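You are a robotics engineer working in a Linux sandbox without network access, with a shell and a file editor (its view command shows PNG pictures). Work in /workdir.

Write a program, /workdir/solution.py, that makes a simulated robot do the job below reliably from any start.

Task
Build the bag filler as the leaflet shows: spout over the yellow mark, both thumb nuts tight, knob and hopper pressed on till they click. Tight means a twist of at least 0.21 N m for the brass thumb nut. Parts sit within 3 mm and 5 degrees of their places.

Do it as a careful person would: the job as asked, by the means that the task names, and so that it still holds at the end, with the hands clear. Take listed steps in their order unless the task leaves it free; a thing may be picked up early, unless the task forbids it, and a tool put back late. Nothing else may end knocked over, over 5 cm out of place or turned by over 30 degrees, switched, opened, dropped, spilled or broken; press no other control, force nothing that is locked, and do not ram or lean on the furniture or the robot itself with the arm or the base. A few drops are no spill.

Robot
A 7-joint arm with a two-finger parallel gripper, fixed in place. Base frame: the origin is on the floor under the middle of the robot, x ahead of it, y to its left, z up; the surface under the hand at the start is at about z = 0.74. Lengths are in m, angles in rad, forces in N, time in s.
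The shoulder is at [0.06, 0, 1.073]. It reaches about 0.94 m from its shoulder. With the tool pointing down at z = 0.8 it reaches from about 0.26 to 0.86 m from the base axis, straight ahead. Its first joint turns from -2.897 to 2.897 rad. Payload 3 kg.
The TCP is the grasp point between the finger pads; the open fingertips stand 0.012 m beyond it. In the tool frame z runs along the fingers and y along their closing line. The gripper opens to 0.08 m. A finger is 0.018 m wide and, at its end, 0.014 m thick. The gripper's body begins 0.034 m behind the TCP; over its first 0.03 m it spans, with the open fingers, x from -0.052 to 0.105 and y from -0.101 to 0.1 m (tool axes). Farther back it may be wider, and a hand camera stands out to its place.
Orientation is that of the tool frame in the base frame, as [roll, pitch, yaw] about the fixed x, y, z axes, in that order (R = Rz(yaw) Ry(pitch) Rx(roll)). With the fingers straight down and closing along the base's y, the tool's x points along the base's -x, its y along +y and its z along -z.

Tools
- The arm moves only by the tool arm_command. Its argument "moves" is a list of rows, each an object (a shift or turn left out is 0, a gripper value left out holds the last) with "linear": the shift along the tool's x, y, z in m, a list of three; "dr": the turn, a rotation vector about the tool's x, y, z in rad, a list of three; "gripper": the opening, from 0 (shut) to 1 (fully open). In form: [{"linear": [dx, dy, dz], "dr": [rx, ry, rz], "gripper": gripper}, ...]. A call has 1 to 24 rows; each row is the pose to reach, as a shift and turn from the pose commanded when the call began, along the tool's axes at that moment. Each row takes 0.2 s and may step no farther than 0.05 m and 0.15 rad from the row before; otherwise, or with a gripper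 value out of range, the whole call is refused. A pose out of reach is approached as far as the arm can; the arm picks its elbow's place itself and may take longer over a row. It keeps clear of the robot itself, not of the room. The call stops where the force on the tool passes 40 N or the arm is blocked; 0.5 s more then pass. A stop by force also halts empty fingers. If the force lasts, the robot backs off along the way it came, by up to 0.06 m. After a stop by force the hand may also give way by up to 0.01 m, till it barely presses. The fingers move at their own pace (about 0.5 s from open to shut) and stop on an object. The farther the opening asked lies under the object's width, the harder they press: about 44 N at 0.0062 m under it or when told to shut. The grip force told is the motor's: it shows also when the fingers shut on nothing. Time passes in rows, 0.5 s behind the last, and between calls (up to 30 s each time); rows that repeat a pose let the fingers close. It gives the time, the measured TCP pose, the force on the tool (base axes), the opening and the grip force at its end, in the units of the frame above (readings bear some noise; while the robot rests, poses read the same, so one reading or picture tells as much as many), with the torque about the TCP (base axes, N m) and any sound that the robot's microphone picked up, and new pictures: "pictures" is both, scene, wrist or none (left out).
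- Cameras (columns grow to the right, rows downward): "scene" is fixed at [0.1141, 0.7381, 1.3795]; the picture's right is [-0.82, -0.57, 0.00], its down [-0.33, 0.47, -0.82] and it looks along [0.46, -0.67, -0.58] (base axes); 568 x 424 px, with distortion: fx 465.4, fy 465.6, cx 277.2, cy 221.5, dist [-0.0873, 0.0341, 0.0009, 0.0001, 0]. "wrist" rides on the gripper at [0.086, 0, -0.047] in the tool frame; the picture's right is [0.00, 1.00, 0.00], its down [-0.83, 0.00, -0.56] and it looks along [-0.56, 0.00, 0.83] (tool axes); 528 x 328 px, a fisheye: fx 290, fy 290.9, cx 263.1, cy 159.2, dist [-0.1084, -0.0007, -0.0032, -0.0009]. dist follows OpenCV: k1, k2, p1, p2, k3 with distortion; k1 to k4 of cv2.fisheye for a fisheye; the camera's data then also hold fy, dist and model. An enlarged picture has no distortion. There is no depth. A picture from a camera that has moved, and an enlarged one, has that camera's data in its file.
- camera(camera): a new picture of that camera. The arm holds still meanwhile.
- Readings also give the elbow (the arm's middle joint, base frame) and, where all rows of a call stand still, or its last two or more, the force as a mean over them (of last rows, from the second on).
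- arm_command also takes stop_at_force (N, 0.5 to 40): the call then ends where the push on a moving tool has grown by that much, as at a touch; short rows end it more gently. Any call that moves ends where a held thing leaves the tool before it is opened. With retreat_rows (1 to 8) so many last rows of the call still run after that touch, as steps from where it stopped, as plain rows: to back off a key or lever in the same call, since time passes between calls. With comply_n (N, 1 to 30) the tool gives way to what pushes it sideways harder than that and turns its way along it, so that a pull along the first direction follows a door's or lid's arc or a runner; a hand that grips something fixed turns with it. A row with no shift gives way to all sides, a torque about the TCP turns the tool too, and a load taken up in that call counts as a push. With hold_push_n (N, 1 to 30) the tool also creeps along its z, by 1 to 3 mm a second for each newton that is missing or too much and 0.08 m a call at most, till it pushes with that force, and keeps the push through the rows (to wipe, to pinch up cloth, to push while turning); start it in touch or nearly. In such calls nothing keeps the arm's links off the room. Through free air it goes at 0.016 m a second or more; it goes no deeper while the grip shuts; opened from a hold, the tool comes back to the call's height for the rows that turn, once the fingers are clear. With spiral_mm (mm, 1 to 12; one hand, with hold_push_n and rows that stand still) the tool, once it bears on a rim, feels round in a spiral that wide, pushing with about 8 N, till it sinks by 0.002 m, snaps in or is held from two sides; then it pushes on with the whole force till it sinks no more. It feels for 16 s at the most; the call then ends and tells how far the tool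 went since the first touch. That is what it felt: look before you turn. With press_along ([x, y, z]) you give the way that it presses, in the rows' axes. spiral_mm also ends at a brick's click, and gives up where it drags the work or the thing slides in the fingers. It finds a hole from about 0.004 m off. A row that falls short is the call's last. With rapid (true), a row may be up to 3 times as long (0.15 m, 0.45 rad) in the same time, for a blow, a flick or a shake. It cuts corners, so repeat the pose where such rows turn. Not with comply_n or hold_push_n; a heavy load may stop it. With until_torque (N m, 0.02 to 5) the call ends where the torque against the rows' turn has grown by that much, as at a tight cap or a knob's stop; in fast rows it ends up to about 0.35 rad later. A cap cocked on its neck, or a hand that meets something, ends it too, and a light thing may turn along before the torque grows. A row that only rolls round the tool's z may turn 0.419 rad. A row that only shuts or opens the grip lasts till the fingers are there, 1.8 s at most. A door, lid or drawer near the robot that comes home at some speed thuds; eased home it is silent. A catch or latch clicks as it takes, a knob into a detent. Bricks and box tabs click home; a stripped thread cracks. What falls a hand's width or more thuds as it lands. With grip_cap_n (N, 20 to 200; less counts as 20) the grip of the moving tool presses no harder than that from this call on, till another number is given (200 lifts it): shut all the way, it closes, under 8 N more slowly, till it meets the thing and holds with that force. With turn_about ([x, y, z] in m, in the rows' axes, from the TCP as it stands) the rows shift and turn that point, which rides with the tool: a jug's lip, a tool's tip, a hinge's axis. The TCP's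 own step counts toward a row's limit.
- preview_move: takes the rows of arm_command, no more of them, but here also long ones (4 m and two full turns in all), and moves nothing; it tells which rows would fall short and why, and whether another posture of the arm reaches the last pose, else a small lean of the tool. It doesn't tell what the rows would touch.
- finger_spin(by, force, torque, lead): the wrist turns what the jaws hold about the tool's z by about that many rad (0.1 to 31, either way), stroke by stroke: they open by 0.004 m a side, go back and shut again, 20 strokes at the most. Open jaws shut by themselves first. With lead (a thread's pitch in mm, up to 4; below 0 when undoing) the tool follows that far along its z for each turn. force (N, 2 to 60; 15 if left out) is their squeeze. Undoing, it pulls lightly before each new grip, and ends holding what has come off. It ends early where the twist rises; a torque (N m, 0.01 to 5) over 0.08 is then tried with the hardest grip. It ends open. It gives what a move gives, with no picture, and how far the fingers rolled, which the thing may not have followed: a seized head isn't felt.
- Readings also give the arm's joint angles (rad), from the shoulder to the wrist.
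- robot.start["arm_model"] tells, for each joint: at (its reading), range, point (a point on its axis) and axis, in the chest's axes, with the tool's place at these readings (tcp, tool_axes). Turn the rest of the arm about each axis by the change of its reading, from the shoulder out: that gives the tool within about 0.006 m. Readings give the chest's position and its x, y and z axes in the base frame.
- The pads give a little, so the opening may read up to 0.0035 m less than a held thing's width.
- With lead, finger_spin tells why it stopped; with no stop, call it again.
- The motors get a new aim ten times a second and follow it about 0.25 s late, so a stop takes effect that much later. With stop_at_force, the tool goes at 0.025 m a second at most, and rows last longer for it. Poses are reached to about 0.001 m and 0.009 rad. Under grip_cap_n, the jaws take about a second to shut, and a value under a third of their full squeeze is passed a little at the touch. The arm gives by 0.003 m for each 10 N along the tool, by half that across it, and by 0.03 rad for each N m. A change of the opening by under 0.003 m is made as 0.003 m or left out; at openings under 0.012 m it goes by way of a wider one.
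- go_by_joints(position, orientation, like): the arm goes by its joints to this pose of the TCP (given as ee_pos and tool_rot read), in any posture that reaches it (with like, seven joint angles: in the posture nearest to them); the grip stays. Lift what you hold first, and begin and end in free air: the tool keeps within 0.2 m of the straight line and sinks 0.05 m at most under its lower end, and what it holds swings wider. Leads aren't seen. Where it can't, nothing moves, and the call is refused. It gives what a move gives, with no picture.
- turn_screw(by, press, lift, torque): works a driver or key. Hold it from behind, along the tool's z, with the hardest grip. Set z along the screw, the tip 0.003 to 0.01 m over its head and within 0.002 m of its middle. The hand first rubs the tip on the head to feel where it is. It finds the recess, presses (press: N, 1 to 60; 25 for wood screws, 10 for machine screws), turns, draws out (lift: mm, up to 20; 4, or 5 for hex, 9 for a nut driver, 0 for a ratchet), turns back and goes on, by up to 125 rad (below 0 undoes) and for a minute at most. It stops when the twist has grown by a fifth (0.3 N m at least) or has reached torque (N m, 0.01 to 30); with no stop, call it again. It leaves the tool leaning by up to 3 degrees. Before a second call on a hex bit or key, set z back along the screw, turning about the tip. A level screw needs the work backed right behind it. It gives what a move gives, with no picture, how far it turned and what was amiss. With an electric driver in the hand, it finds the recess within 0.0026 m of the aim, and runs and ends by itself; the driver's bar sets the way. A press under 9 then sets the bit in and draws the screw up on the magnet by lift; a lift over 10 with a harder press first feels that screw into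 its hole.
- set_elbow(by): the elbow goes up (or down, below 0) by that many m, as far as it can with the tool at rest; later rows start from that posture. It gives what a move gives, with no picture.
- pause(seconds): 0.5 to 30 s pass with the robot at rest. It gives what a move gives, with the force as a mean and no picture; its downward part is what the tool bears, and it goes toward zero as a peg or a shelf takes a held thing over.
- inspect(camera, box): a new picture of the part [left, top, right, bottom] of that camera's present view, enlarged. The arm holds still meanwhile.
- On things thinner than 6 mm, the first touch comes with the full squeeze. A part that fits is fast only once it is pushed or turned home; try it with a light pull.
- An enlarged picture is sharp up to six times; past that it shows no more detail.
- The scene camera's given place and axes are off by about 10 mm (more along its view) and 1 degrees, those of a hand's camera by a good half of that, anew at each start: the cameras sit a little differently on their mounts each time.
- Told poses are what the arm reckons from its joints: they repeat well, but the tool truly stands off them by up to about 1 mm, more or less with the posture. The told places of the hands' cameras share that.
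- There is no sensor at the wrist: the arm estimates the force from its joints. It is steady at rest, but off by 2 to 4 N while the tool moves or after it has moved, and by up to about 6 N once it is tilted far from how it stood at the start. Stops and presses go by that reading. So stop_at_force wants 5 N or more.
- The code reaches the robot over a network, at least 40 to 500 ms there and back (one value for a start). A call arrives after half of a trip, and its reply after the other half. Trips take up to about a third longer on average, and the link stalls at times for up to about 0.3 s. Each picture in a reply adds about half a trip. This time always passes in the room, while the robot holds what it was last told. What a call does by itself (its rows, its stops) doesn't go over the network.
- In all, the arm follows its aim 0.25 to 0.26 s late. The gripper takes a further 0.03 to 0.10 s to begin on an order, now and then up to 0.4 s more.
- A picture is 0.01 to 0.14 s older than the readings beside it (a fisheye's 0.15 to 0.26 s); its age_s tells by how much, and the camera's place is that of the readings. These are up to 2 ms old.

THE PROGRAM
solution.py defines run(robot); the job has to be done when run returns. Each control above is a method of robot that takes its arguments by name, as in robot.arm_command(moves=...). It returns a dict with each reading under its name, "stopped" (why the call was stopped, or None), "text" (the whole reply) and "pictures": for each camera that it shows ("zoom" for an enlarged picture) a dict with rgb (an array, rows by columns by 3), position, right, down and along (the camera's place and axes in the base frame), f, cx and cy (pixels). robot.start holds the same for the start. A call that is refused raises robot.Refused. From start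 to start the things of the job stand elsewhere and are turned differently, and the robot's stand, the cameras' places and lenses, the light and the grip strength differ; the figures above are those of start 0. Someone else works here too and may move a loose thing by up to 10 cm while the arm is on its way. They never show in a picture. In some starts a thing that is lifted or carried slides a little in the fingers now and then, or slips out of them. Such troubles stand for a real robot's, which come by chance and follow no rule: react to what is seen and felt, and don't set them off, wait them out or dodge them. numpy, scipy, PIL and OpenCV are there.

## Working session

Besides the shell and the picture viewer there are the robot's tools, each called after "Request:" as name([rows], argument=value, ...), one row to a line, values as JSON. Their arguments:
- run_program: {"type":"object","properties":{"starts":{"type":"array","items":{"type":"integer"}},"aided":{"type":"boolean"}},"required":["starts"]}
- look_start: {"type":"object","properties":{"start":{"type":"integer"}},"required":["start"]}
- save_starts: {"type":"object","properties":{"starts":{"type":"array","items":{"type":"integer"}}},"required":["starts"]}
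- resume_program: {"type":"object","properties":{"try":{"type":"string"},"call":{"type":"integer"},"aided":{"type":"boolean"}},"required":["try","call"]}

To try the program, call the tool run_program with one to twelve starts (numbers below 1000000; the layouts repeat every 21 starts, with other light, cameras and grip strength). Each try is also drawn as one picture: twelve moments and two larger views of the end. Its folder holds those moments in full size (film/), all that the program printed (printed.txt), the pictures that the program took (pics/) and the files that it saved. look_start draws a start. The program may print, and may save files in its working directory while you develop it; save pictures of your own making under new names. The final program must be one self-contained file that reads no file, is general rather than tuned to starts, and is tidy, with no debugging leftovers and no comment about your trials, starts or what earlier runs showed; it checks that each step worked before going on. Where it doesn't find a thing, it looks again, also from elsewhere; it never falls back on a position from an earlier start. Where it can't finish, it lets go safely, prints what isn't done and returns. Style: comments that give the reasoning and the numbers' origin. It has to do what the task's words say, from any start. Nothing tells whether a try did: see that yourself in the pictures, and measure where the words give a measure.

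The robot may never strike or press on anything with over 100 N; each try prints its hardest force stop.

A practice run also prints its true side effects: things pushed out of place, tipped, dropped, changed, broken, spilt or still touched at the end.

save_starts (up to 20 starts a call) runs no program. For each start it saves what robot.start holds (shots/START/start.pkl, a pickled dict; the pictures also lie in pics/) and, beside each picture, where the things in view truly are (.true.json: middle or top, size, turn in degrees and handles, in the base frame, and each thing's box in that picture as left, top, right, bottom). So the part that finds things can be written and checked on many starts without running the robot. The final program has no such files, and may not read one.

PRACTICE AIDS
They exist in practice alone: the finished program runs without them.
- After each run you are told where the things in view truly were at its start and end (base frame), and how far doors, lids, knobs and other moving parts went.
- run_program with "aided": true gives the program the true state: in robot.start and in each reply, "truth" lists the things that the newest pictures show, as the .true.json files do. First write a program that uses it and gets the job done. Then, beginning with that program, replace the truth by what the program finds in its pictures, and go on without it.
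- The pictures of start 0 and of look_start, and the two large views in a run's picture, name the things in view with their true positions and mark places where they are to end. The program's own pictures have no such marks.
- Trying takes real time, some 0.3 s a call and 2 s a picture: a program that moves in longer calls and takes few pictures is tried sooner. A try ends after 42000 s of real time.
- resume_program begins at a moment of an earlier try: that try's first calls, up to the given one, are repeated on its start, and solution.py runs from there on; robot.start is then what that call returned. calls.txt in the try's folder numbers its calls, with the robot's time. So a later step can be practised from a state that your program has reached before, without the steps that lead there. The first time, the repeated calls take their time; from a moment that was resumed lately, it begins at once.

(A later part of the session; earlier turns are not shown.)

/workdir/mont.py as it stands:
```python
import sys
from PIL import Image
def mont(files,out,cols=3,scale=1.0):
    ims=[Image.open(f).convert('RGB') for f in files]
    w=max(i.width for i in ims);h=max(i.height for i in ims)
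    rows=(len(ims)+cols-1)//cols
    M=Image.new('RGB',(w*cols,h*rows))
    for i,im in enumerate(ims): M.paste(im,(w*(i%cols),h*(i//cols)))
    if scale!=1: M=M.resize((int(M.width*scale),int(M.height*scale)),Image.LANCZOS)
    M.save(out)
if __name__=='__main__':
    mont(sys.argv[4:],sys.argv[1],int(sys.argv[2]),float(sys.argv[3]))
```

View /workdir/pics/m.png

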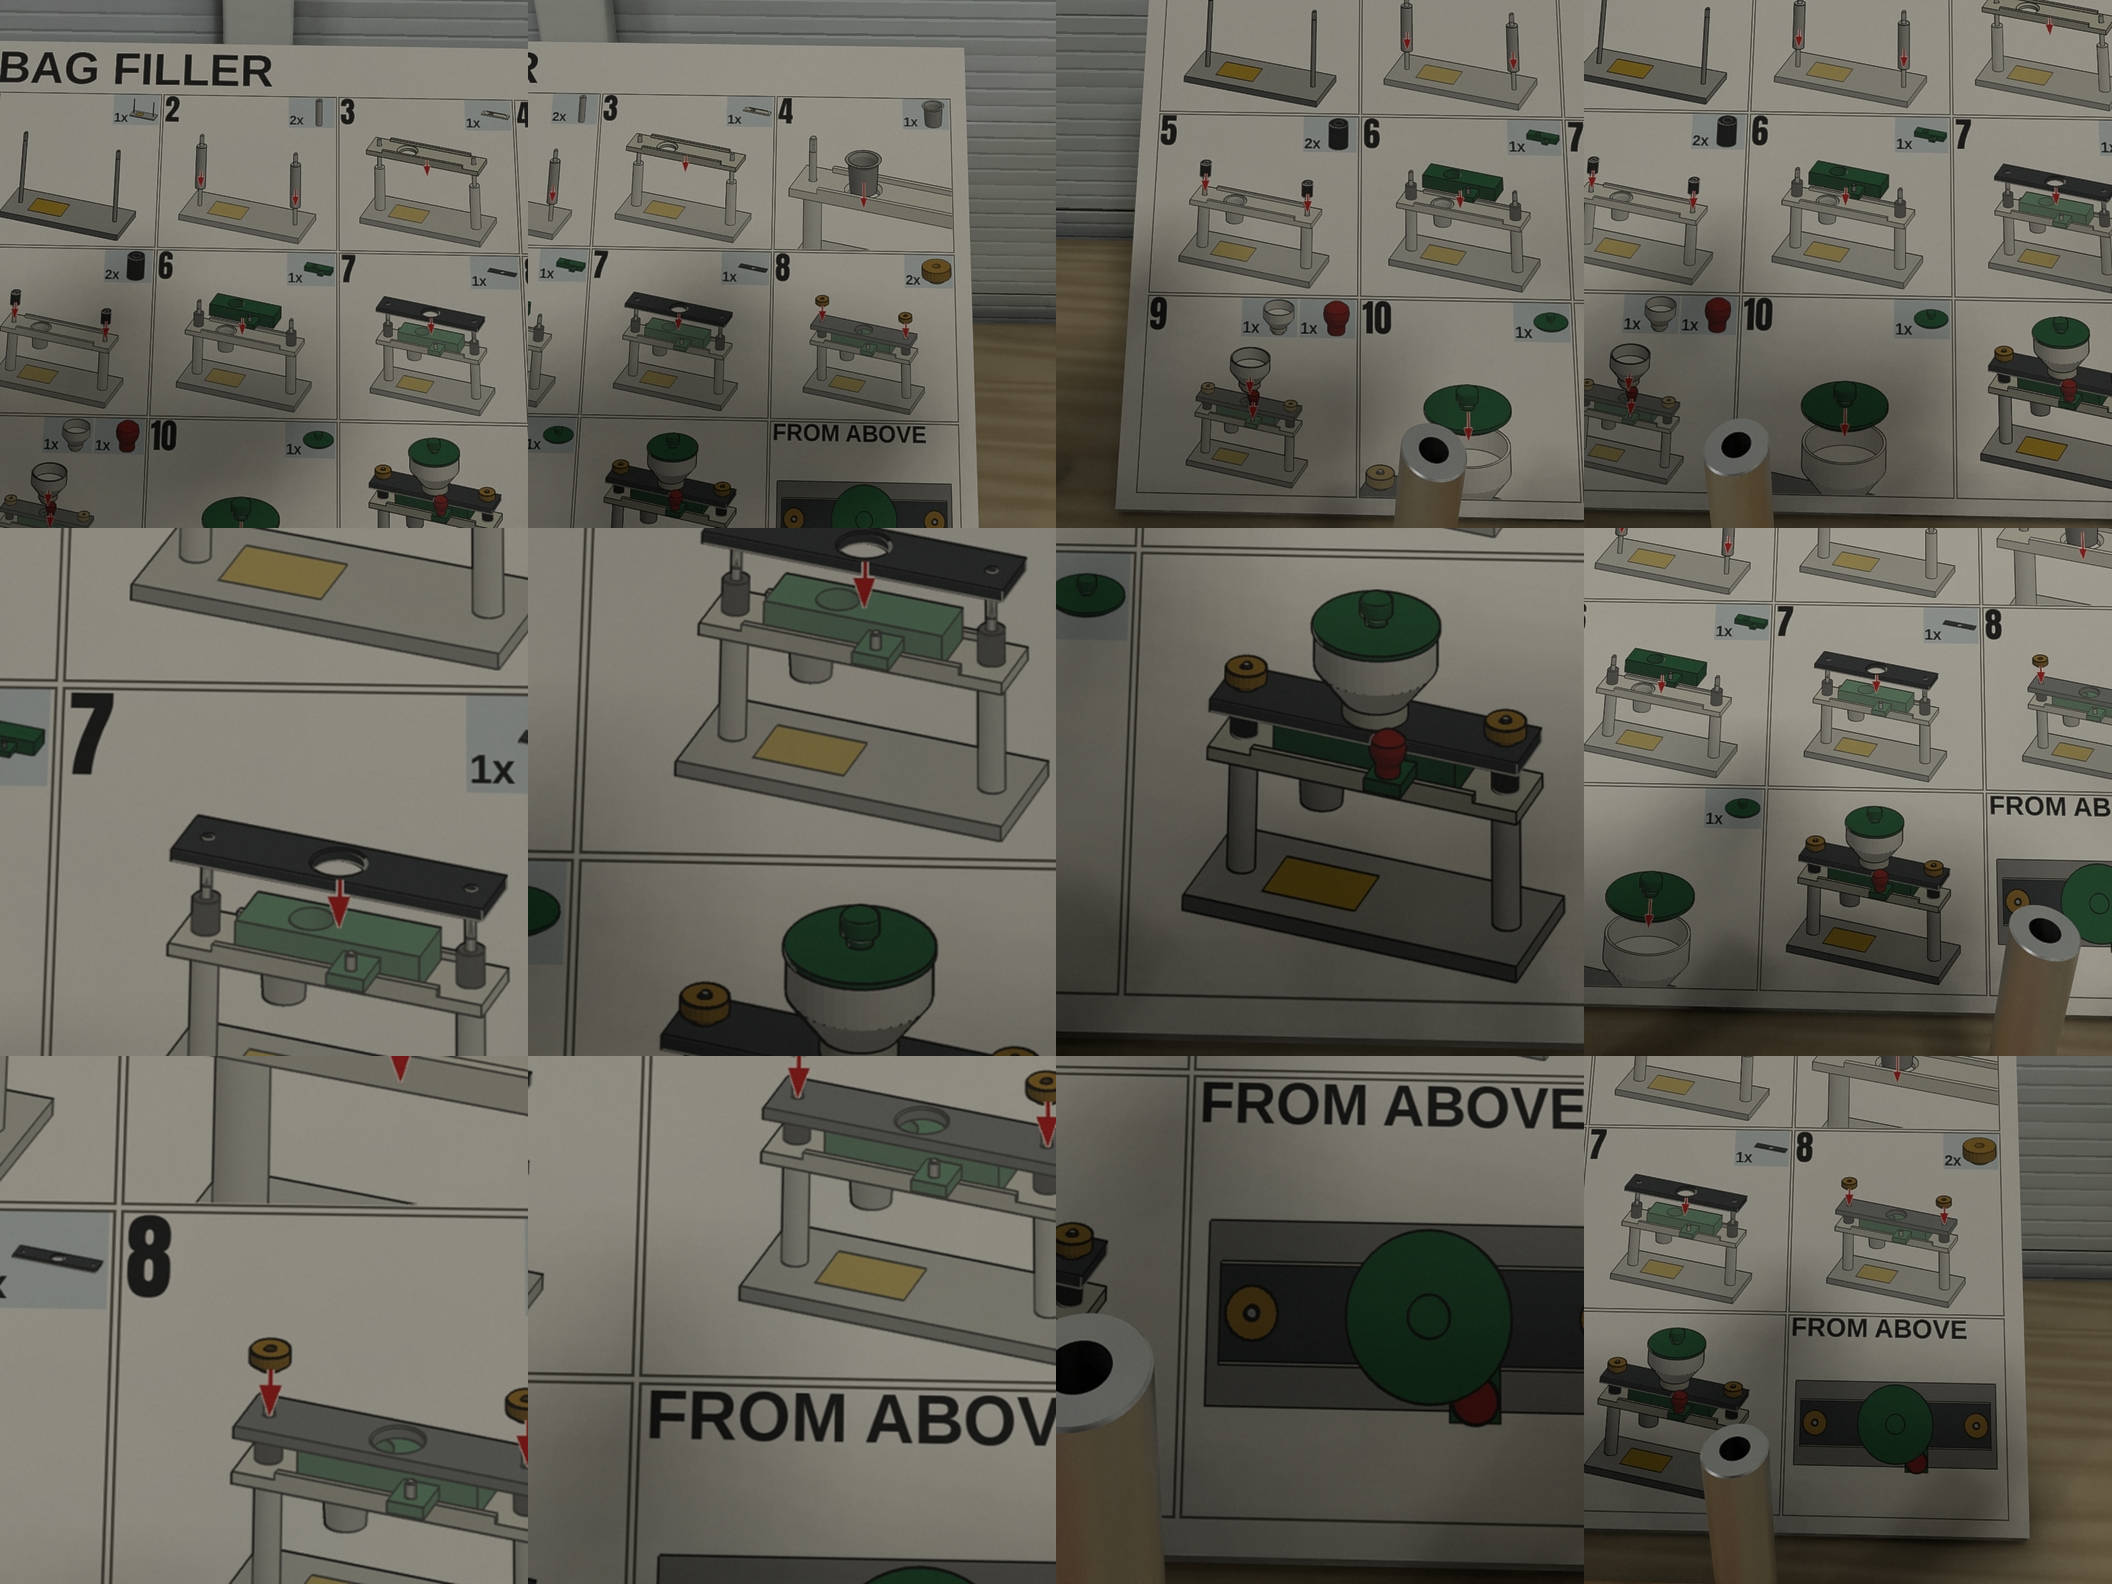

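```bash
cd /workdir
cat > solution.py <<'E'
import numpy as np, cv2, pickle
from scipy.spatial.transform import Rotation as Ro
def proj(p,P):
    d=np.array(P)-p['position']; v=np.array([d@p['right'],d@p['down'],d@p['along']])
    u,_=cv2.fisheye.projectPoints(v.reshape(1,1,3),np.zeros(3),np.zeros(3),np.array([[p['f'],0,p['cx']],[0,p['fy'],p['cy']],[0,0,1.]]),np.array(p['dist'],float))
    return u.ravel()
def down(yaw,tilt=0):
    return Ro.from_euler('z',yaw)*Ro.from_euler('y',tilt)*Ro.from_euler('xyz',[np.pi,0,np.pi])
class A:
    def __init__(s,robot):
        s.r=robot; s.last=robot.start
        s.p=np.array(robot.start['ee_pos']); s.R=Ro.from_euler('xyz',robot.start['tool_rot'])
    def go(s,p,R,**k):
        p=np.array(p,float)
        d=s.R.inv().apply(p-s.p); rv=(s.R.inv()*R).as_rotvec()
        n=int(max(2,np.ceil(np.linalg.norm(d)/.045),np.ceil(np.linalg.norm(rv)/.14)))
        if n>24:
            s.go((p+s.p)/2,s.R*Ro.from_rotvec(rv/2)); return s.go(p,R,**k)
        r=s.r.arm_command(moves=[dict(linear=list(d*i/n),dr=list(rv*i/n)) for i in range(1,n+1)],**k)
        s.p,s.R=p,R; s.last=r
        print('go',np.round(p,3),'err mm',np.round((np.array(r['ee_pos'])-p)*1e3,2),'mrad',np.round((Ro.from_euler('xyz',r['tool_rot'])*R.inv()).as_rotvec()*1e3,1),r['stopped'],r['force'],r['joint angles'])
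        return r
def run(robot):
    a=A(robot)
    def view(P,dist,yaw,tilt,size,full=False):
        R=down(yaw,tilt)
        al=R.apply([-0.5612,0,0.8277])
        cam=np.array(P)-al*dist
        a.go(cam-R.apply([0.086,0,-0.047]),R)
        w=robot.camera(camera='wrist')['pictures']['wrist']
        u=proj(w,P); h=max(size/dist*290/2,27)
        robot.inspect(camera='wrist',box=[int(u[0]-h),int(u[1]-h),int(u[0]+h),int(u[1]+h)])
    a.go([0.5,0.16,1.05],down(0))
    L=[0.579,0.204,0.75]
    for yaw,tilt in ((0,0),(0.8,0),(1.6,0),(-0.8,0),(-1.6,0),(0,0.5),(0,-0.2)):
        view(L,0.34,yaw,tilt,0.11)
    a.go([0.5,0.16,1.05],down(0))
    view([0.579,0.259,0.905],0.15,0,0,0.04)
    view([0.579,0.259,0.905],0.15,0,-0.5,0.04)
    a.go([0.5,0.16,1.05],down(0))
    for P,sz in (([0.565,0.345,0.75],0.26),([0.52,0.347,0.75],0.08),([0.665,0.342,0.75],0.07),([0.69,0.442,0.75],0.26),([0.69,0.442,0.75],0.07),([0.592,0.423,0.75],0.07),([0.76,0.245,0.843],0.04),([0.682,0.197,0.756],0.05),([0.492,0.182,0.767],0.05),([0.696,0.093,0.76],0.05),([0.698,0,0.779],0.06),([0.709,-0.165,0.8],0.12),([0.543,-0.084,0.765],0.17),([0.514,-0.261,0.75],0.12)):
        view(P,0.3 if P[2]<0.8 else 0.25,0,0.45,sz)
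E
```

```text
(no output)
```

Request:
run_program(starts=[0])

```text
start 0: the program ran to its end; ended at 49 s after 72 calls; force stops 0; side effects: none; picture: runs/005_start0/film.png
truly, at the start (base frame, m): filler base middle [0.579, 0.159, 0.827], turned -89.0 degrees; long sleeve middle [0.76, 0.245, 0.795], turned 90.0 degrees; short sleeve middle [0.801, 0.44, 0.764], turned 34.0 degrees; long sleeve middle [0.76, 0.065, 0.795], turned 90.0 degrees; short sleeve middle [0.492, 0.182, 0.753], turned 154.0 degrees; white slide bed middle [0.565, 0.345, 0.748], turned -2.0 degrees; steel spout middle [0.698, 0.0, 0.76], turned 95.0 degrees; green portion slide middle [0.543, -0.084, 0.756], turned -27.0 degrees; grey top plate middle [0.69, 0.442, 0.745], turned 11.0 degrees; green hopper lid middle [0.514, -0.261, 0.756], turned -48.0 degrees; brass thumb nut middle [0.682, 0.197, 0.748], turned -133.0 degrees; brass thumb nut middle [0.662, -0.072, 0.748], turned -15.0 degrees; red slide knob middle [0.696, 0.093, 0.756], turned 82.0 degrees; hopper middle [0.709, -0.165, 0.779], turned -175.0 degrees; grinding cone middle [0.655, -0.305, 0.783], turned -90.0 degrees; wooden mill drawer middle [0.596, -0.405, 0.762], turned -90.0 degrees
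truly, at the end (base frame, m): filler base middle [0.579, 0.159, 0.827], turned -89.0 degrees; long sleeve middle [0.76, 0.245, 0.795], turned 90.0 degrees; short sleeve middle [0.801, 0.44, 0.764], turned 34.0 degrees; long sleeve middle [0.76, 0.065, 0.795], turned 90.0 degrees; short sleeve middle [0.492, 0.182, 0.753], turned 154.0 degrees; white slide bed middle [0.565, 0.345, 0.748], turned -2.0 degrees; steel spout middle [0.698, 0.0, 0.76], turned 95.0 degrees; green portion slide middle [0.543, -0.084, 0.756], turned -27.0 degrees; grey top plate middle [0.69, 0.442, 0.745], turned 11.0 degrees; green hopper lid middle [0.514, -0.261, 0.756], turned -48.0 degrees; brass thumb nut middle [0.682, 0.197, 0.748], turned -133.0 degrees; brass thumb nut middle [0.662, -0.072, 0.748], turned -15.0 degrees; red slide knob middle [0.696, 0.093, 0.756], turned 82.0 degrees; hopper middle [0.709, -0.165, 0.779], turned -175.0 degrees; wooden mill drawer middle [0.596, -0.405, 0.762], turned -90.0 degrees; grinding cone middle [0.655, -0.305, 0.783], turned -90.0 degrees
68, -0.03, 0.986, 0.367]
go [0.581 0.259 0.982] err mm [0.08 0.4  1.04] mrad [0.6 2.  1.6] None [0.7, 0.0, 1.2] [0.531, 0.201, -0.072, 2.047, 0.019, 0.895, 0.449]
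go [0.544 0.259 0.974] err mm [-0.11  0.2  -0.08] mrad [ 3.2 -1.   0.1] None [0.7, -0.3, 0.2] [0.613, 0.028, -0.148, 2.438, -0.777, 0.302, 1.169]
go [0.5  0.16 1.05] err mm [-1.2  0.4  0.1] mrad [ 5.6 -2.   3.6] None [1.3, 0.8, 1.5] [0.672, -0.227, -0.311, 2.368, -0.077, 0.988, 0.407]
go [0.578 0.345 0.967] err mm [-0.    0.9   1.31] mrad [ 0.4 -2.  -0.8] None [0.5, 1.0, 1.7] [0.668, 0.579, -0.19, 1.478, 0.309, 1.503, 0.401]
go [0.533 0.347 0.967] err mm [ 0.1  -0.4   0.11] mrad [ 3.2 -3.  -5.2] None [1.3, 1.1, 0.9] [0.709, 0.452, -0.18, 1.684, 0.307, 1.414, 0.426]
go [0.678 0.342 0.967] err mm [-0.1   0.2   1.11] mrad [ 1.4 -3.  -2.3] None [0.1, 1.6, 1.5] [0.52, 1.033, -0.188, 0.695, 0.34, 1.836, 0.412]
go [0.703 0.442 0.967] err mm [-23.3  -92.8    0.61] mrad [ 3.2 -5.  -2. ] None [0.3, 0.5, 1.4] [0.489, 1.216, -0.19, 0.358, 0.375, 1.974, 0.464]
go [0.703 0.442 0.967] err mm [-23.4  -92.7    0.61] mrad [ 3.2 -5.  -2. ] None [0.3, 0.6, 1.3] [0.489, 1.216, -0.19, 0.358, 0.375, 1.974, 0.464]
go [0.605 0.423 0.967] err mm [-23.8  -93.2    1.11] mrad [ 3.2 -7.  -3.1] None [1.5, 1.4, 0.9] [0.771, 0.578, -0.349, 1.51, 0.374, 1.508, 0.335]
go [0.781 0.245 1.011] err mm [-47.97 -69.5   -5.82] mrad [ 1.4 -3.  -1.3] None [1.5, 1.1, 0.6] [0.291, 1.121, -0.272, 0.438, 0.332, 2.035, 0.199]
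go [0.695 0.197 0.973] err mm [-48.9  -69.1   -5.89] mrad [ 3.2 -1.   0. ] None [0.1, 0.4, 0.6] [0.396, 0.55, -0.262, 1.532, 0.199, 1.527, 0.084]
go [0.505 0.182 0.984] err mm [-49.4  -68.5   -6.49] mrad [ 1.4 -1.   0.9] None [1.2, 0.2, 0.5] [0.48, -0.024, -0.246, 2.309, 0.099, 1.295, 0.187]
go [0.709 0.093 0.977] err mm [-48.7  -69.1   -5.59] mrad [3.2 2.  0. ] None [-0.7, 1.3, 1.0] [0.304, 0.569, -0.342, 1.506, 0.171, 1.552, -0.075]
go [ 0.711 -0.     0.996] err mm [-49.4  -68.9   -6.29] mrad [3.2 1.  2. ] None [0.2, 1.9, 0.2] [0.194, 0.571, -0.38, 1.464, 0.127, 1.59, -0.206]
go [ 0.73  -0.165  0.968] err mm [-49.47 -68.7   -6.12] mrad [5.  1.  1.2] None [2.1, 1.6, 0.9] [-0.063, 0.81, -0.403, 1.157, 0.117, 1.642, -0.429]
go [ 0.556 -0.084  0.982] err mm [-49.6  -68.5   -6.39] mrad [ 1.4 -1.   1.9] None [1.0, 0.6, 0.9] [0.192, 0.161, -0.489, 2.103, -0.058, 1.328, -0.283]
go [ 0.527 -0.261  0.967] err mm [-48.6  -68.    -6.39] mrad [ 1.4 -1.   1.9] None [0.2, 1.3, 1.3] [-0.042, 0.347, -0.586, 1.941, -0.073, 1.278, -0.602]
```

```bash
cd /workdir; python3 mont.py pics/m.png 5 0.8 runs/005_start0/pics/*zoom.png; cat runs/005_start0/printed.txt
```

```text
go [0.5  0.16 1.05] err mm [-0.6  0.6  0.9] mrad [-3.6  0.  -1.6] None [1.1, -0.8, 0.3] [0.34, -0.213, 0.01, 2.363, 0.0, 0.993, 0.353]
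go [0.474 0.204 0.984] err mm [-0.09  0.8   0.08] mrad [-1.6  0.  -0.6] None [0.7, -0.4, 0.1] [0.382, -0.136, 0.077, 2.468, 0.012, 0.81, 0.45]
go [0.506 0.129 0.984] err mm [-0.18 -0.22 -0.02] mrad [-1.9  1.   6.6] None [1.1, 1.8, 0.2] [0.351, -0.127, -0.07, 2.461, -0.014, 0.81, -0.515]
go [0.582 0.099 0.984] err mm [0.14 0.16 0.28] mrad [2.9 3.7 0.6] None [-0.5, 0.5, 0.5] [0.316, 0.061, -0.131, 2.231, 0.016, 0.853, -1.424]
go [0.506 0.279 0.984] err mm [-0.18  0.12  0.38] mrad [ 3.2  2.5 -2.6] None [1.8, -0.4, 0.5] [0.525, 0.044, 0.033, 2.251, 0.002, 0.846, 1.36]
go [0.582 0.309 0.984] err mm [ 0.34 -0.36  0.08] mrad [-4.  -0.5 -0.6] None [0.7, 1.2, 0.9] [0.803, 0.276, -0.286, 1.948, 0.093, 0.932, 2.072]
go [0.599 0.204 1.006] err mm [0.19 0.   0.53] mrad [ 6.7 -1.  -0. ] None [1.0, 1.5, 1.1] [0.403, 0.447, -0.115, 1.578, 0.19, 1.6, 0.243]
go [0.43  0.204 0.959] err mm [-0.31  0.1   0.58] mrad [ 1.5 -6.  -3.3] None [1.1, 0.6, 1.2] [0.496, -0.262, 0.019, 2.738, -0.201, 0.492, 0.689]
go [0.5  0.16 1.05] err mm [-0.4 -0.4  0.2] mrad [ 5.6 -2.   3.6] None [0.5, 2.0, 0.5] [0.483, -0.216, -0.133, 2.368, -0.03, 0.986, 0.367]
go [0.581 0.259 0.982] err mm [0.08 0.4  1.04] mrad [0.6 2.  1.6] None [0.7, 0.0, 1.2] [0.531, 0.201, -0.072, 2.047, 0.019, 0.895, 0.449]
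go [0.544 0.259 0.974] err mm [-0.11  0.2  -0.08] mrad [ 3.2 -1.   0.1] None [0.7, -0.3, 0.2] [0.613, 0.028, -0.148, 2.438, -0.777, 0.302, 1.169]
go [0.5  0.16 1.05] err mm [-1.2  0.4  0.1] mrad [ 5.6 -2.   3.6] None [1.3, 0.8, 1.5] [0.672, -0.227, -0.311, 2.368, -0.077, 0.988, 0.407]
go [0.578 0.345 0.967] err mm [-0.    0.9   1.31] mrad [ 0.4 -2.  -0.8] None [0.5, 1.0, 1.7] [0.668, 0.579, -0.19, 1.478, 0.309, 1.503, 0.401]
go [0.533 0.347 0.967] err mm [ 0.1  -0.4   0.11] mrad [ 3.2 -3.  -5.2] None [1.3, 1.1, 0.9] [0.709, 0.452, -0.18, 1.684, 0.307, 1.414, 0.426]
go [0.678 0.342 0.967] err mm [-0.1   0.2   1.11] mrad [ 1.4 -3.  -2.3] None [0.1, 1.6, 1.5] [0.52, 1.033, -0.188, 0.695, 0.34, 1.836, 0.412]
go [0.703 0.442 0.967] err mm [-23.3  -92.8    0.61] mrad [ 3.2 -5.  -2. ] None [0.3, 0.5, 1.4] [0.489, 1.216, -0.19, 0.358, 0.375, 1.974, 0.464]
go [0.703 0.442 0.967] err mm [-23.4  -92.7    0.61] mrad [ 3.2 -5.  -2. ] None [0.3, 0.6, 1.3] [0.489, 1.216, -0.19, 0.358, 0.375, 1.974, 0.464]
go [0.605 0.423 0.967] err mm [-23.8  -93.2    1.11] mrad [ 3.2 -7.  -3.1] None [1.5, 1.4, 0.9] [0.771, 0.578, -0.349, 1.51, 0.374, 1.508, 0.335]
go [0.781 0.245 1.011] err mm [-47.97 -69.5   -5.82] mrad [ 1.4 -3.  -1.3] None [1.5, 1.1, 0.6] [0.291, 1.121, -0.272, 0.438, 0.332, 2.035, 0.199]
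go [0.695 0.197 0.973] err mm [-48.9  -69.1   -5.89] mrad [ 3.2 -1.   0. ] None [0.1, 0.4, 0.6] [0.396, 0.55, -0.262, 1.532, 0.199, 1.527, 0.084]
go [0.505 0.182 0.984] err mm [-49.4  -68.5   -6.49] mrad [ 1.4 -1.   0.9] None [1.2, 0.2, 0.5] [0.48, -0.024, -0.246, 2.309, 0.099, 1.295, 0.187]
go [0.709 0.093 0.977] err mm [-48.7  -69.1   -5.59] mrad [3.2 2.  0. ] None [-0.7, 1.3, 1.0] [0.304, 0.569, -0.342, 1.506, 0.171, 1.552, -0.075]
go [ 0.711 -0.     0.996] err mm [-49.4  -68.9   -6.29] mrad [3.2 1.  2. ] None [0.2, 1.9, 0.2] [0.194, 0.571, -0.38, 1.464, 0.127, 1.59, -0.206]
go [ 0.73  -0.165  0.968] err mm [-49.47 -68.7   -6.12] mrad [5.  1.  1.2] None [2.1, 1.6, 0.9] [-0.063, 0.81, -0.403, 1.157, 0.117, 1.642, -0.429]
go [ 0.556 -0.084  0.982] err mm [-49.6  -68.5   -6.39] mrad [ 1.4 -1.   1.9] None [1.0, 0.6, 0.9] [0.192, 0.161, -0.489, 2.103, -0.058, 1.328, -0.283]
go [ 0.527 -0.261  0.967] err mm [-48.6  -68.    -6.39] mrad [ 1.4 -1.   1.9] None [0.2, 1.3, 1.3] [-0.042, 0.347, -0.586, 1.941, -0.073, 1.278, -0.602]
```

View /workdir/pics/m.png

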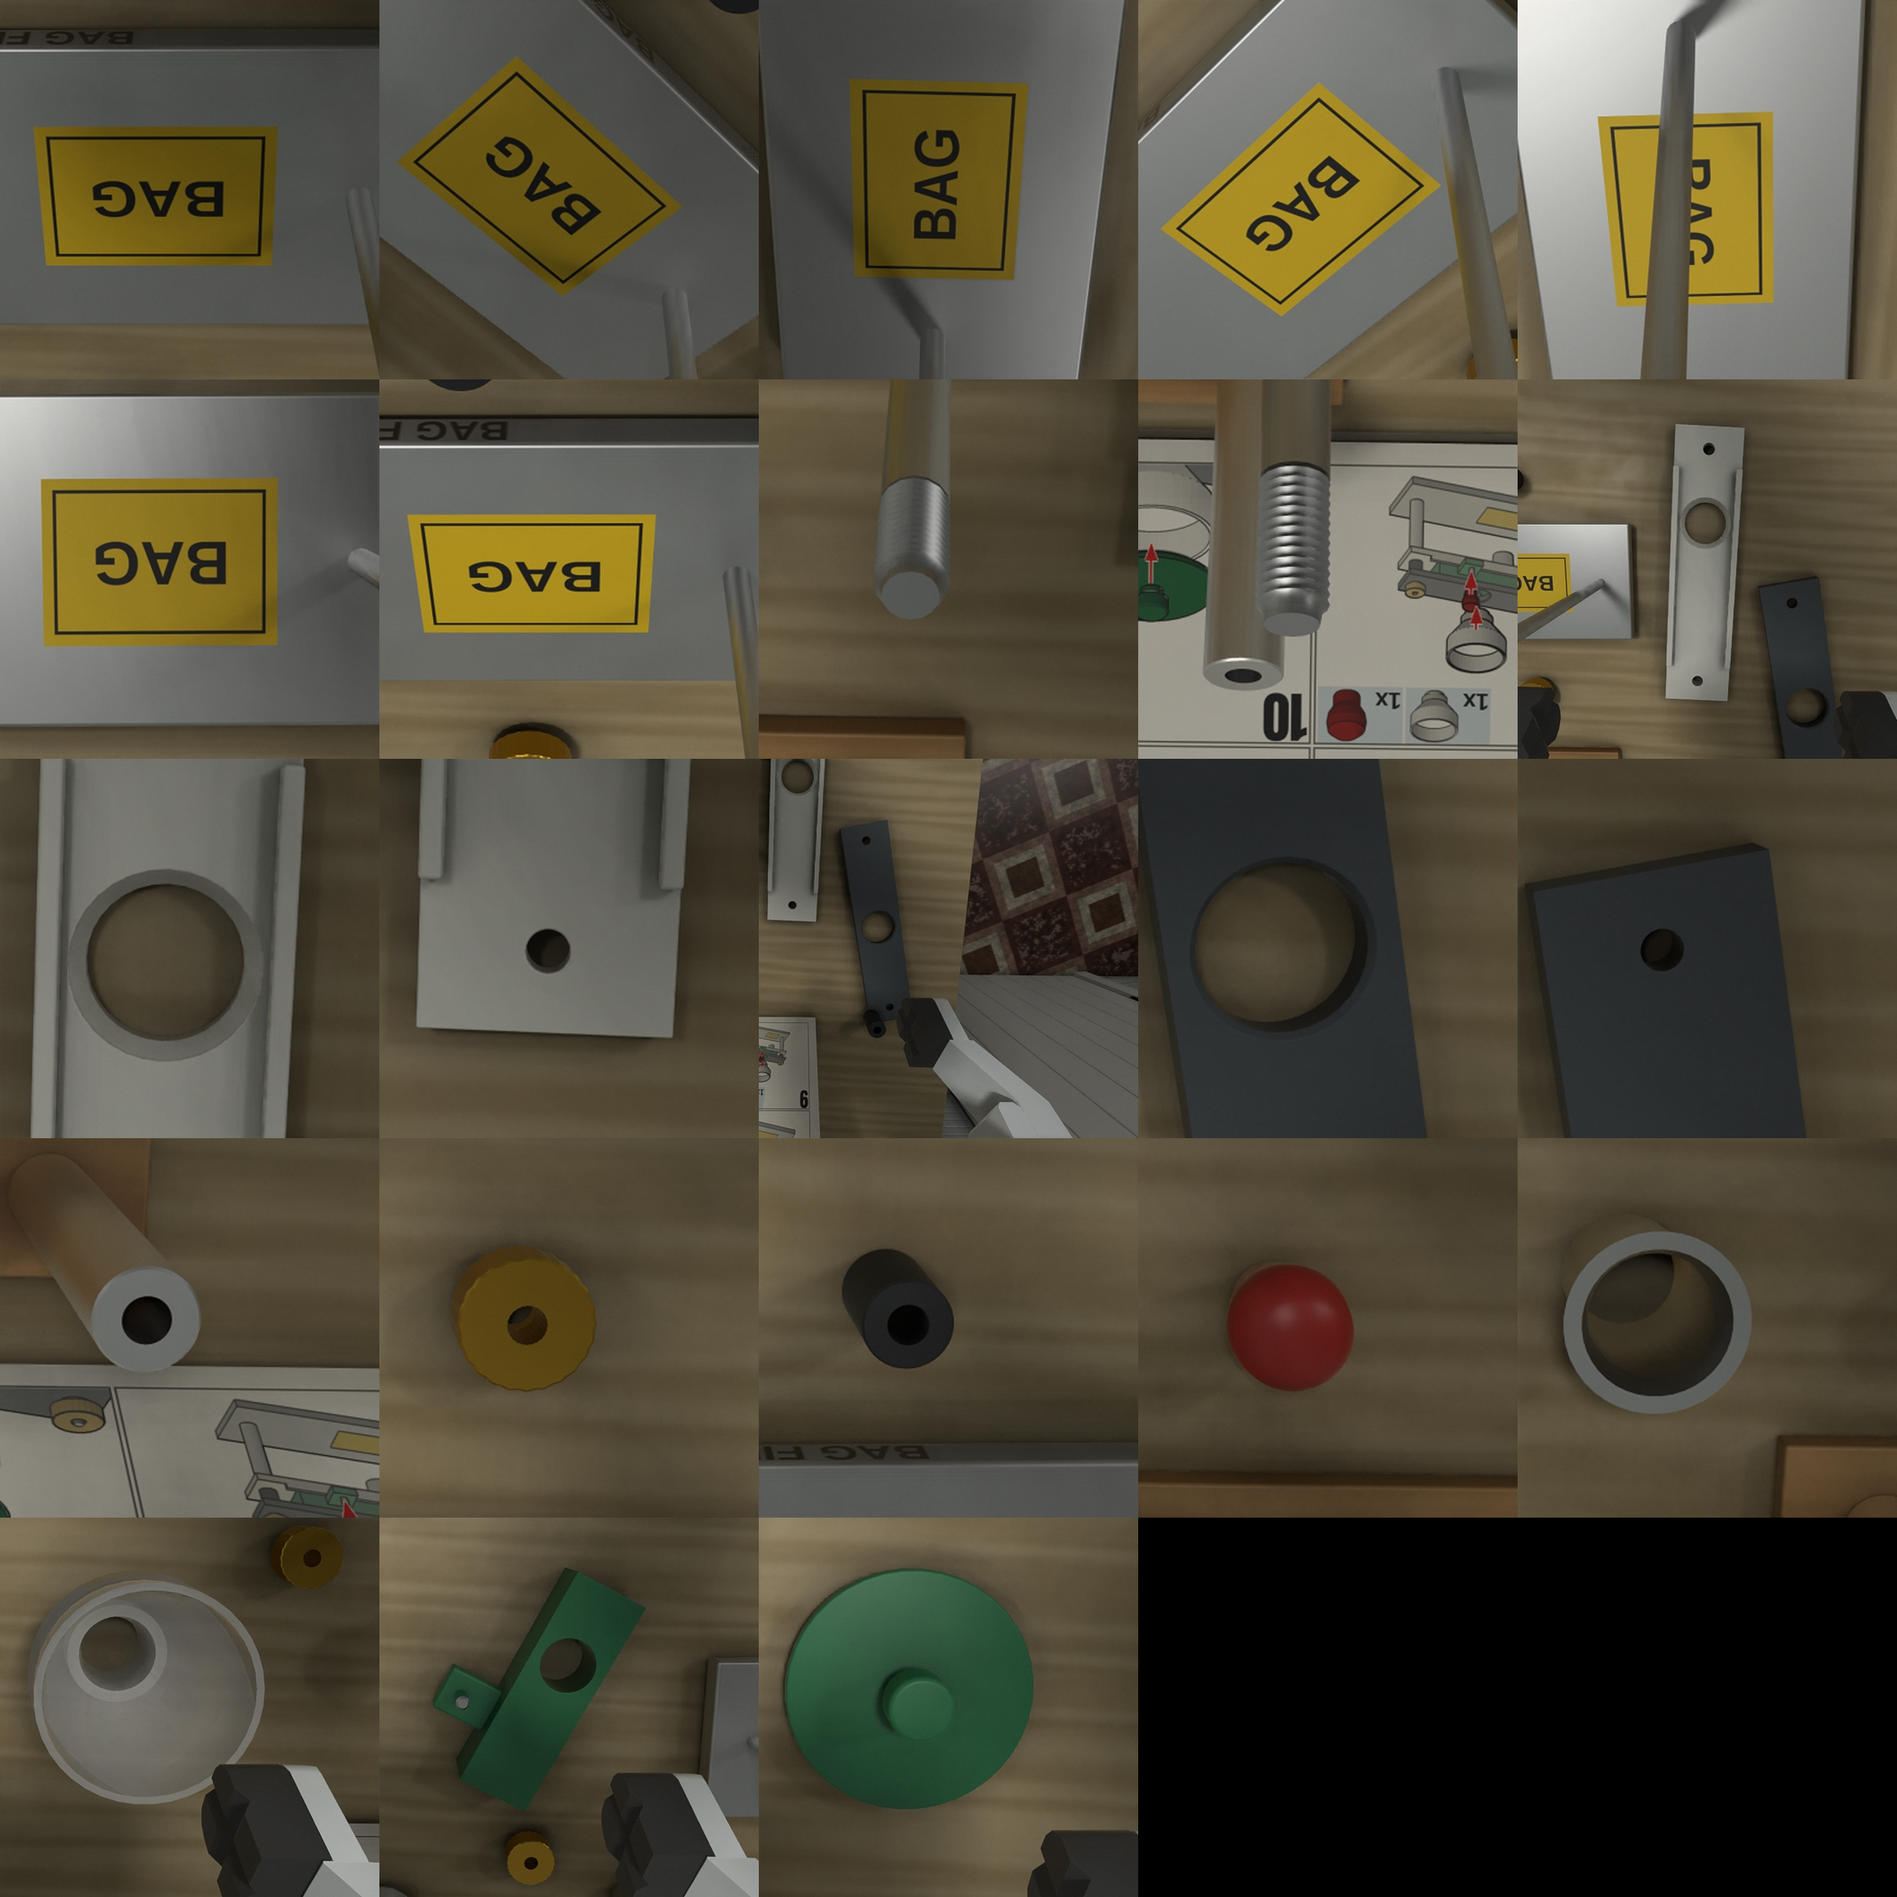

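```bash
cd /workdir; python3 - <<'E'
import pickle,numpy as np
for s in range(20):
    d=pickle.load(open(f'shots/{s}/start.pkl','rb'))
    w=d['pictures']['wrist']; T=np.array(d['arm_model']['tool_axes']).T
    C=np.c_[w['right'],w['down'],w['along']]
    sc=d['pictures']['scene']
    print(s,np.round(T.T@(w['position']-np.array(d['ee_pos'])),4),np.round((T.T@C)[:,2],4),np.round((T.T@C)[:,0],4),w['f'],w['cx'],w['cy'],w['dist'],w['rgb'].shape,sc['f'],sc['model'])
print(d.keys(), w.keys())
E
cat runs/005_start0/calls.txt | head -12; cat runs/005_start0/pics/004_zoom.json; python3 -c "import sklearn" ; python3 -c "import torch"; python3 -c "import matplotlib"; python3 -c "import mujoco"; free -g
```

```text
0 [ 0.0859 -0.0003 -0.0471] [-5.620e-01 -7.000e-04  8.271e-01] [-7.e-04  1.e+00  4.e-04] 290.0 263.1 159.2 [-0.1084 -0.0007 -0.0032 -0.0009] (328, 528, 3) 465.4 radial
1 [ 0.086  -0.0007 -0.0468] [-0.561   0.0018  0.8279] [ 2.6e-03  1.0e+00 -4.0e-04] 290.0 263.1 159.2 [-0.1084 -0.0007 -0.0032 -0.0009] (328, 528, 3) 426.3 radial
2 [ 0.0856  0.0001 -0.047 ] [-5.624e-01  2.000e-04  8.269e-01] [1.3e-03 1.0e+00 6.0e-04] 290.0 263.1 159.2 [-0.1084 -0.0007 -0.0032 -0.0009] (328, 528, 3) 454.2 radial
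3 [ 0.0853 -0.0004 -0.047 ] [-0.563  -0.0011  0.8264] [-0.      1.      0.0013] 290.0 263.1 159.2 [-0.1084 -0.0007 -0.0032 -0.0009] (328, 528, 3) 414.8 radial
4 [ 0.0853 -0.0002 -0.0468] [-0.5612  0.0011  0.8277] [ 8.e-04  1.e+00 -8.e-04] 290.0 263.1 159.2 [-0.1084 -0.0007 -0.0032 -0.0009] (328, 528, 3) 535.9 radial
5 [ 0.0856 -0.0005 -0.0471] [-0.5629 -0.001   0.8265] [-1.1e-03  1.0e+00  4.0e-04] 290.0 263.1 159.2 [-0.1084 -0.0007 -0.0032 -0.0009] (328, 528, 3) 455.8 radial
6 [ 0.0862 -0.0005 -0.0467] [-5.626e-01 -1.000e-04  8.267e-01] [4.e-04 1.e+00 4.e-04] 290.0 263.1 159.2 [-0.1084 -0.0007 -0.0032 -0.0009] (328, 528, 3) 387.2 radial
7 [ 0.0856 -0.0002 -0.0468] [-5.629e-01 -5.000e-04  8.266e-01] [-3.e-04  1.e+00  4.e-04] 290.0 263.1 159.2 [-0.1084 -0.0007 -0.0032 -0.0009] (328, 528, 3) 451.9 radial
8 [ 0.0864 -0.0002 -0.0467] [-0.5632 -0.      0.8264] [3.e-04 1.e+00 2.e-04] 290.0 263.1 159.2 [-0.1084 -0.0007 -0.0032 -0.0009] (328, 528, 3) 537.1 radial
9 [ 0.0856 -0.0005 -0.0469] [-5.627e-01 -3.000e-04  8.268e-01] [-5.e-04  1.e+00  1.e-04] 290.0 263.1 159.2 [-0.1084 -0.0007 -0.0032 -0.0009] (328, 528, 3) 418.5 radial
10 [ 0.0861  0.0003 -0.0471] [-5.628e-01  8.000e-04  8.266e-01] [-1.e-04  1.e+00 -9.e-04] 290.0 263.1 159.2 [-0.1084 -0.0007 -0.0032 -0.0009] (328, 528, 3) 454.8 radial
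11 [ 0.0859 -0.0002 -0.0468] [-5.621e-01  3.000e-04  8.270e-01] [ 0.e+00  1.e+00 -4.e-04] 290.0 263.1 159.2 [-0.1084 -0.0007 -0.0032 -0.0009] (328, 528, 3) 390.2 radial
12 [ 0.0858 -0.0007 -0.0467] [-5.627e-01  8.000e-04  8.267e-01] [ 4.e-04  1.e+00 -8.e-04] 290.0 263.1 159.2 [-0.1084 -0.0007 -0.0032 -0.0009] (328, 528, 3) 433.3 radial
13 [ 0.0858  0.0002 -0.0469] [-5.618e-01 -7.000e-04  8.274e-01] [-3.e-04  1.e+00  7.e-04] 290.0 263.1 159.2 [-0.1084 -0.0007 -0.0032 -0.0009] (328, 528, 3) 441.5 radial
14 [ 0.0858  0.0004 -0.0469] [-0.5611  0.      0.8278] [4.e-04 1.e+00 3.e-04] 290.0 263.1 159.2 [-0.1084 -0.0007 -0.0032 -0.0009] (328, 528, 3) 400.1 radial
15 [ 0.0857 -0.0003 -0.047 ] [-5.620e-01  7.000e-04  8.271e-01] [ 8.e-04  1.e+00 -3.e-04] 290.0 263.1 159.2 [-0.1084 -0.0007 -0.0032 -0.0009] (328, 528, 3) 416.6 radial
16 [ 0.0853 -0.0002 -0.0469] [-0.5634 -0.001   0.8263] [-2.e-04  1.e+00  9.e-04] 290.0 263.1 159.2 [-0.1084 -0.0007 -0.0032 -0.0009] (328, 528, 3) 480.2 radial
17 [ 0.0853 -0.     -0.0466] [-5.631e-01  1.000e-04  8.263e-01] [-1.e-03  1.e+00 -8.e-04] 290.0 263.1 159.2 [-0.1084 -0.0007 -0.0032 -0.0009] (328, 528, 3) 447.5 radial
18 [ 0.0862  0.0002 -0.0472] [-0.5625 -0.001   0.8267] [-5.0e-04  1.0e+00  1.1e-03] 290.0 263.1 159.2 [-0.1084 -0.0007 -0.0032 -0.0009] (328, 528, 3) 385.3 radial
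19 [ 0.086   0.0002 -0.047 ] [-5.613e-01  1.000e-04  8.276e-01] [ 0.e+00  1.e+00 -2.e-04] 290.0 263.1 159.2 [-0.1084 -0.0007 -0.0032 -0.0009] (328, 528, 3) 402.3 radial
dict_keys(['stopped', 'text', 'clock', 'ee_pos', 'tool_rot', 'force', 'ft_torque', 'width', 'gripper_force', 'joint angles', 'elbow', 'chest position', 'chest axes', 'pictures', 'arm_model']) dict_keys(['position', 'right', 'down', 'along', 'f', 'cx', 'cy', 'fy', 'dist', 'model', 'age_s', 'rgb'])
1 2.0 s arm_command
2 3.0 s arm_command
3 3.0 s camera
4 3.1 s inspect
5 5.0 s arm_command
6 5.0 s camera
7 5.1 s inspect
8 6.9 s arm_command
9 7.0 s camera
10 7.1 s inspect
11 11.3 s arm_command
12 11.4 s camera
{"position": [0.3884, 0.2044, 1.0319], "right": [0.0009, 1.0, -0.0013], "down": [0.8276, -0.0, 0.5613], "along": [0.5613, -0.0015, -0.8276], "f": 1590.9, "cx": 264.6, "cy": 270.7, "age_s": 0.244}               total        used        free      shared  buff/cache   available
Mem:               3           0           3           0           0           3
Swap:              0           0           0Traceback (most recent call last):
  File "<string>", line 1, in <module>
    import sklearn
ModuleNotFoundError: No module named 'sklearn'
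Traceback (most recent call last):
  File "<string>", line 1, in <module>
    import torch
ModuleNotFoundError: No module named 'torch'
Traceback (most recent call last):
  File "<string>", line 1, in <module>
    import matplotlib
ModuleNotFoundError: No module named 'matplotlib'
```

```bash
mkdir -p /workdir/dev; cd /workdir/dev; cat > v0.py <<'E'
import numpy as np, cv2, json, glob
from PIL import Image
from scipy.spatial.transform import Rotation as Ro
from scipy.optimize import least_squares
def load(f):
    d=json.load(open(f.replace('.png','.json'))); d['rgb']=np.array(Image.open(f).convert('RGB')); return d
class V:
    def __init__(s,d):
        s.d=d; s.rgb=d['rgb']; s.R0=Ro.from_matrix(np.c_[d['right'],d['down'],d['along']]).as_matrix(); s.p0=np.array(d['position'])
    def pose(s,m):
        return s.R0@Ro.from_rotvec(m[:3]).as_matrix(), s.p0+s.R0@m[3:6]
    def proj(s,P,m):
        R,p=s.pose(m); c=(np.atleast_2d(P)-p)@R
        return c[:,:2]/c[:,2:]*s.d['f']+[s.d['cx'],s.d['cy']]
    def back(s,uv,z,m):
        R,p=s.pose(m); uv=np.atleast_2d(uv)
        r=np.c_[(uv-[s.d['cx'],s.d['cy']])/s.d['f'],np.ones(len(uv))]@R.T
        return p+r*((z-p[2])/r[:,2])[:,None]
def frame_corners(v):
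    a=v.rgb.astype(np.float32)
    y=(a[...,0]+a[...,1]-2*a[...,2])/(a.sum(2)+10)
    m=(y>0.55).astype(np.uint8); m=cv2.morphologyEx(m,cv2.MORPH_CLOSE,np.ones((13,13)))
    n,l,st,c=cv2.connectedComponentsWithStats(m)
    pts=np.argwhere(np.isin(l,[i for i in range(1,n) if st[i,4]>8000]))[:,::-1]
    h=cv2.convexHull(pts.astype(np.int32))
    q=cv2.approxPolyDP(h,15,True)[:,0].astype(float)
    return q
E
cat > cal0.py <<'E'
from v0 import *
fs=sorted(glob.glob('../runs/005_start0/pics/*zoom.png'))
vs=[V(load(f)) for f in fs[:7]]
def rect(x,w,h,z=0.75):
    c,s=np.cos(x[2]),np.sin(x[2])
    q=np.array([[-w,-h],[w,-h],[w,h],[-w,h]])/2
    return np.c_[q@np.array([[c,s],[-s,c]])+x[:2],np.full(4,z)]
obs=[]
for v in vs:
    q=frame_corners(v); 
    p=v.proj(rect([0.579,0.204,-1.55],.07,.05),np.zeros(6))
    q=np.array([q[np.argmin(np.linalg.norm(q-pp,axis=1))] for pp in p]); obs.append(q)
def res(x): return np.concatenate([(v.proj(rect(x[6:9],x[9],x[10],x[11]),x[:6])-q).ravel() for v,q in zip(vs,obs)])
r=least_squares(res,[0]*6+[0.579,0.204,-1.55,.07,.05,.75],loss='soft_l1');x=r.x;print(np.round(x,4),np.std(r.fun))
# frame line
x[9]-=.0055;x[10]-=.0055
for it in range(3):
    O=[]
    for v in vs:
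        g=cv2.GaussianBlur(v.rgb[...,:2].astype(np.float32).mean(2),(0,0),1.2)
        C=v.proj(rect(x[6:9],x[9],x[10],x[11]),x[:6]); o=[]
        for k in range(4):
            a,b=C[k],C[(k+1)%4]; t=(b-a)/np.linalg.norm(b-a); n=np.array([-t[1],t[0]])
            for u in np.linspace(.1,.9,25):
                s=np.arange(-7,7.01,.5); P=a+(b-a)*u+s[:,None]*n
                pr=cv2.remap(g,P[:,0].astype(np.float32)[None],P[:,1].astype(np.float32)[None],cv2.INTER_LINEAR)[0]
                i=np.argmin(pr)
                if 4<i<len(s)-5 and pr[i]<0.6*min(pr[:4].max(),pr[-4:].max()):
                    w=np.clip((pr.max()+pr[i])/2-pr,0,None); w[abs(np.arange(len(s))-i)>7]=0
                    o.append((k,*(P*w[:,None]).sum(0)/w.sum()))
        O.append(np.array(o))
    def res2(x,sep=False):
        out=[]
        for v,o in zip(vs,O):
            C=v.proj(rect(x[6:9],x[9],x[10],x[11]),x[:6]); k=o[:,0].astype(int)
            a,b=C[k],C[(k+1)%4]; t=(b-a)/np.linalg.norm(b-a,axis=1)[:,None]
            out.append(t[:,0]*(o[:,2]-a[:,1])-t[:,1]*(o[:,1]-a[:,0]))
        return out if sep else np.concatenate(out)
    r=least_squares(res2,x,loss='soft_l1');x=r.x
print(np.round(x,5),np.std(r.fun))
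for o,e in zip(O,res2(x,True)): print([round(float(np.median(e[o[:,0]==k])),2) for k in range(4)],[round(float(np.std(e[o[:,0]==k])),2) for k in range(4)])
np.save('m0.npy',x)
E
python3 cal0.py
```

```text
[ 0.0059  0.0304 -0.0587 -0.0071  0.0073 -0.1549  0.5788  0.1966 -1.5033
  0.0982  0.0695  0.7617] 2.765427839386821Traceback (most recent call last):
  File "/workdir/dev/cal0.py", line 39, in <module>
    r=least_squares(res2,x,loss='soft_l1');x=r.x
    return func(*args, **kwargs)
    vector_fun = VectorFunction(
        fun_wrapped,
    ...<6 lines>...
        workers=workers
    )
    self._update_fun()
    ~~~~~~~~~~~~~~~~^^
    self.f = self.fun_wrapped(xp_copy(self.x))
             ~~~~~~~~~~~~~~~~^^^^^^^^^^^^^^^^^
    return np.atleast_1d(self.fun(x))
                         ~~~~~~~~^^^
    return self.f(x, *self.args, **self.kwargs)
           ~~~~~~^^^^^^^^^^^^^^^^^^^^^^^^^^^^^^
  File "/workdir/dev/cal0.py", line 35, in res2
    C=v.proj(rect(x[6:9],x[9],x[10],x[11]),x[:6]); k=o[:,0].astype(int)
                                                     ~^^^^^
IndexError: too many indices for array: array is 1-dimensional, but 2 were indexed
```

```bash
cd /workdir/dev; python3 - <<'E'
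s=open('cal0.py').read()
s=s.replace("for v,q in zip(vs,obs)])","for v,q in zip(vs,obs)]+[x[:3]/.01,x[3:6]/.005,[(x[11]-.75)/.001]])").replace("loss='soft_l1')","loss='soft_l1',x_scale='jac')").replace("obs.append(q)","obs.append(q);print(np.round(q-p,0).tolist())")
open('cal0.py','w').write(s)
E
python3 cal0.py
```

```text
[[-48.0, 13.0], [-44.0, 7.0], [-46.0, 3.0], [-50.0, 9.0]]
[[-47.0, -5.0], [-42.0, -10.0], [-42.0, -14.0], [-46.0, -11.0]]
[[-27.0, -10.0], [-23.0, -8.0], [-19.0, -14.0], [-23.0, -13.0]]
[[-46.0, 29.0], [-40.0, 20.0], [-44.0, 16.0], [-50.0, 25.0]]
[[-20.0, 34.0], [-26.0, 24.0], [-33.0, 28.0], [-30.0, 39.0]]
[[-46.0, -8.0], [-41.0, -12.0], [-44.0, -17.0], [-48.0, -12.0]]
[[-52.0, 13.0], [-45.0, 5.0], [-48.0, 0.0], [-51.0, 7.0]]
[ 0.0022  0.0061 -0.0058  0.0033  0.0034 -0.0024  0.5785  0.1989 -1.5612
  0.068   0.0481  0.7579] 2.867026852298158
[ 0.01001  0.03931 -0.06635 -0.01517  0.01336 -0.31533  0.57904  0.19418
 -1.4942   0.11653  0.07905  0.76695] 1.5753895760792802
[-1.34, -1.69, 0.95, 2.97] [0.25, 0.15, 0.23, 0.05]
[0.23, 1.27, 0.14, -1.24] [0.07, 0.17, 0.14, 0.16]
[-0.31, 1.51, 0.55, -2.07] [0.23, 0.02, 0.15, 0.06]
[-0.15, 1.45, -0.17, -1.46] [0.27, 0.43, 0.22, 0.42]
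[3.86, -0.23, -3.61, -0.5] [0.47, 0.21, 0.41, 0.35]
[-0.08, -1.0, 0.03, 1.1] [0.36, 0.16, 0.59, 0.24]
[nan, -0.71, nan, 1.09] [nan, 0.08, nan, 0.03]
numpy/_core/fromnumeric.py:3860: RuntimeWarning: Mean of empty slice.
  return _methods._mean(a, axis=axis, dtype=dtype,
numpy/_core/_methods.py:144: RuntimeWarning: invalid value encountered in scalar divide
  ret = ret.dtype.type(ret / rcount)
numpy/_core/_methods.py:222: RuntimeWarning: Degrees of freedom <= 0 for slice
  ret = _var(a, axis=axis, dtype=dtype, out=out, ddof=ddof,
numpy/_core/_methods.py:180: RuntimeWarning: invalid value encountered in divide
  arrmean = um.true_divide(arrmean, div, out=arrmean,
numpy/_core/_methods.py:214: RuntimeWarning: invalid value encountered in scalar divide
  ret = ret.dtype.type(ret / rcount)
```

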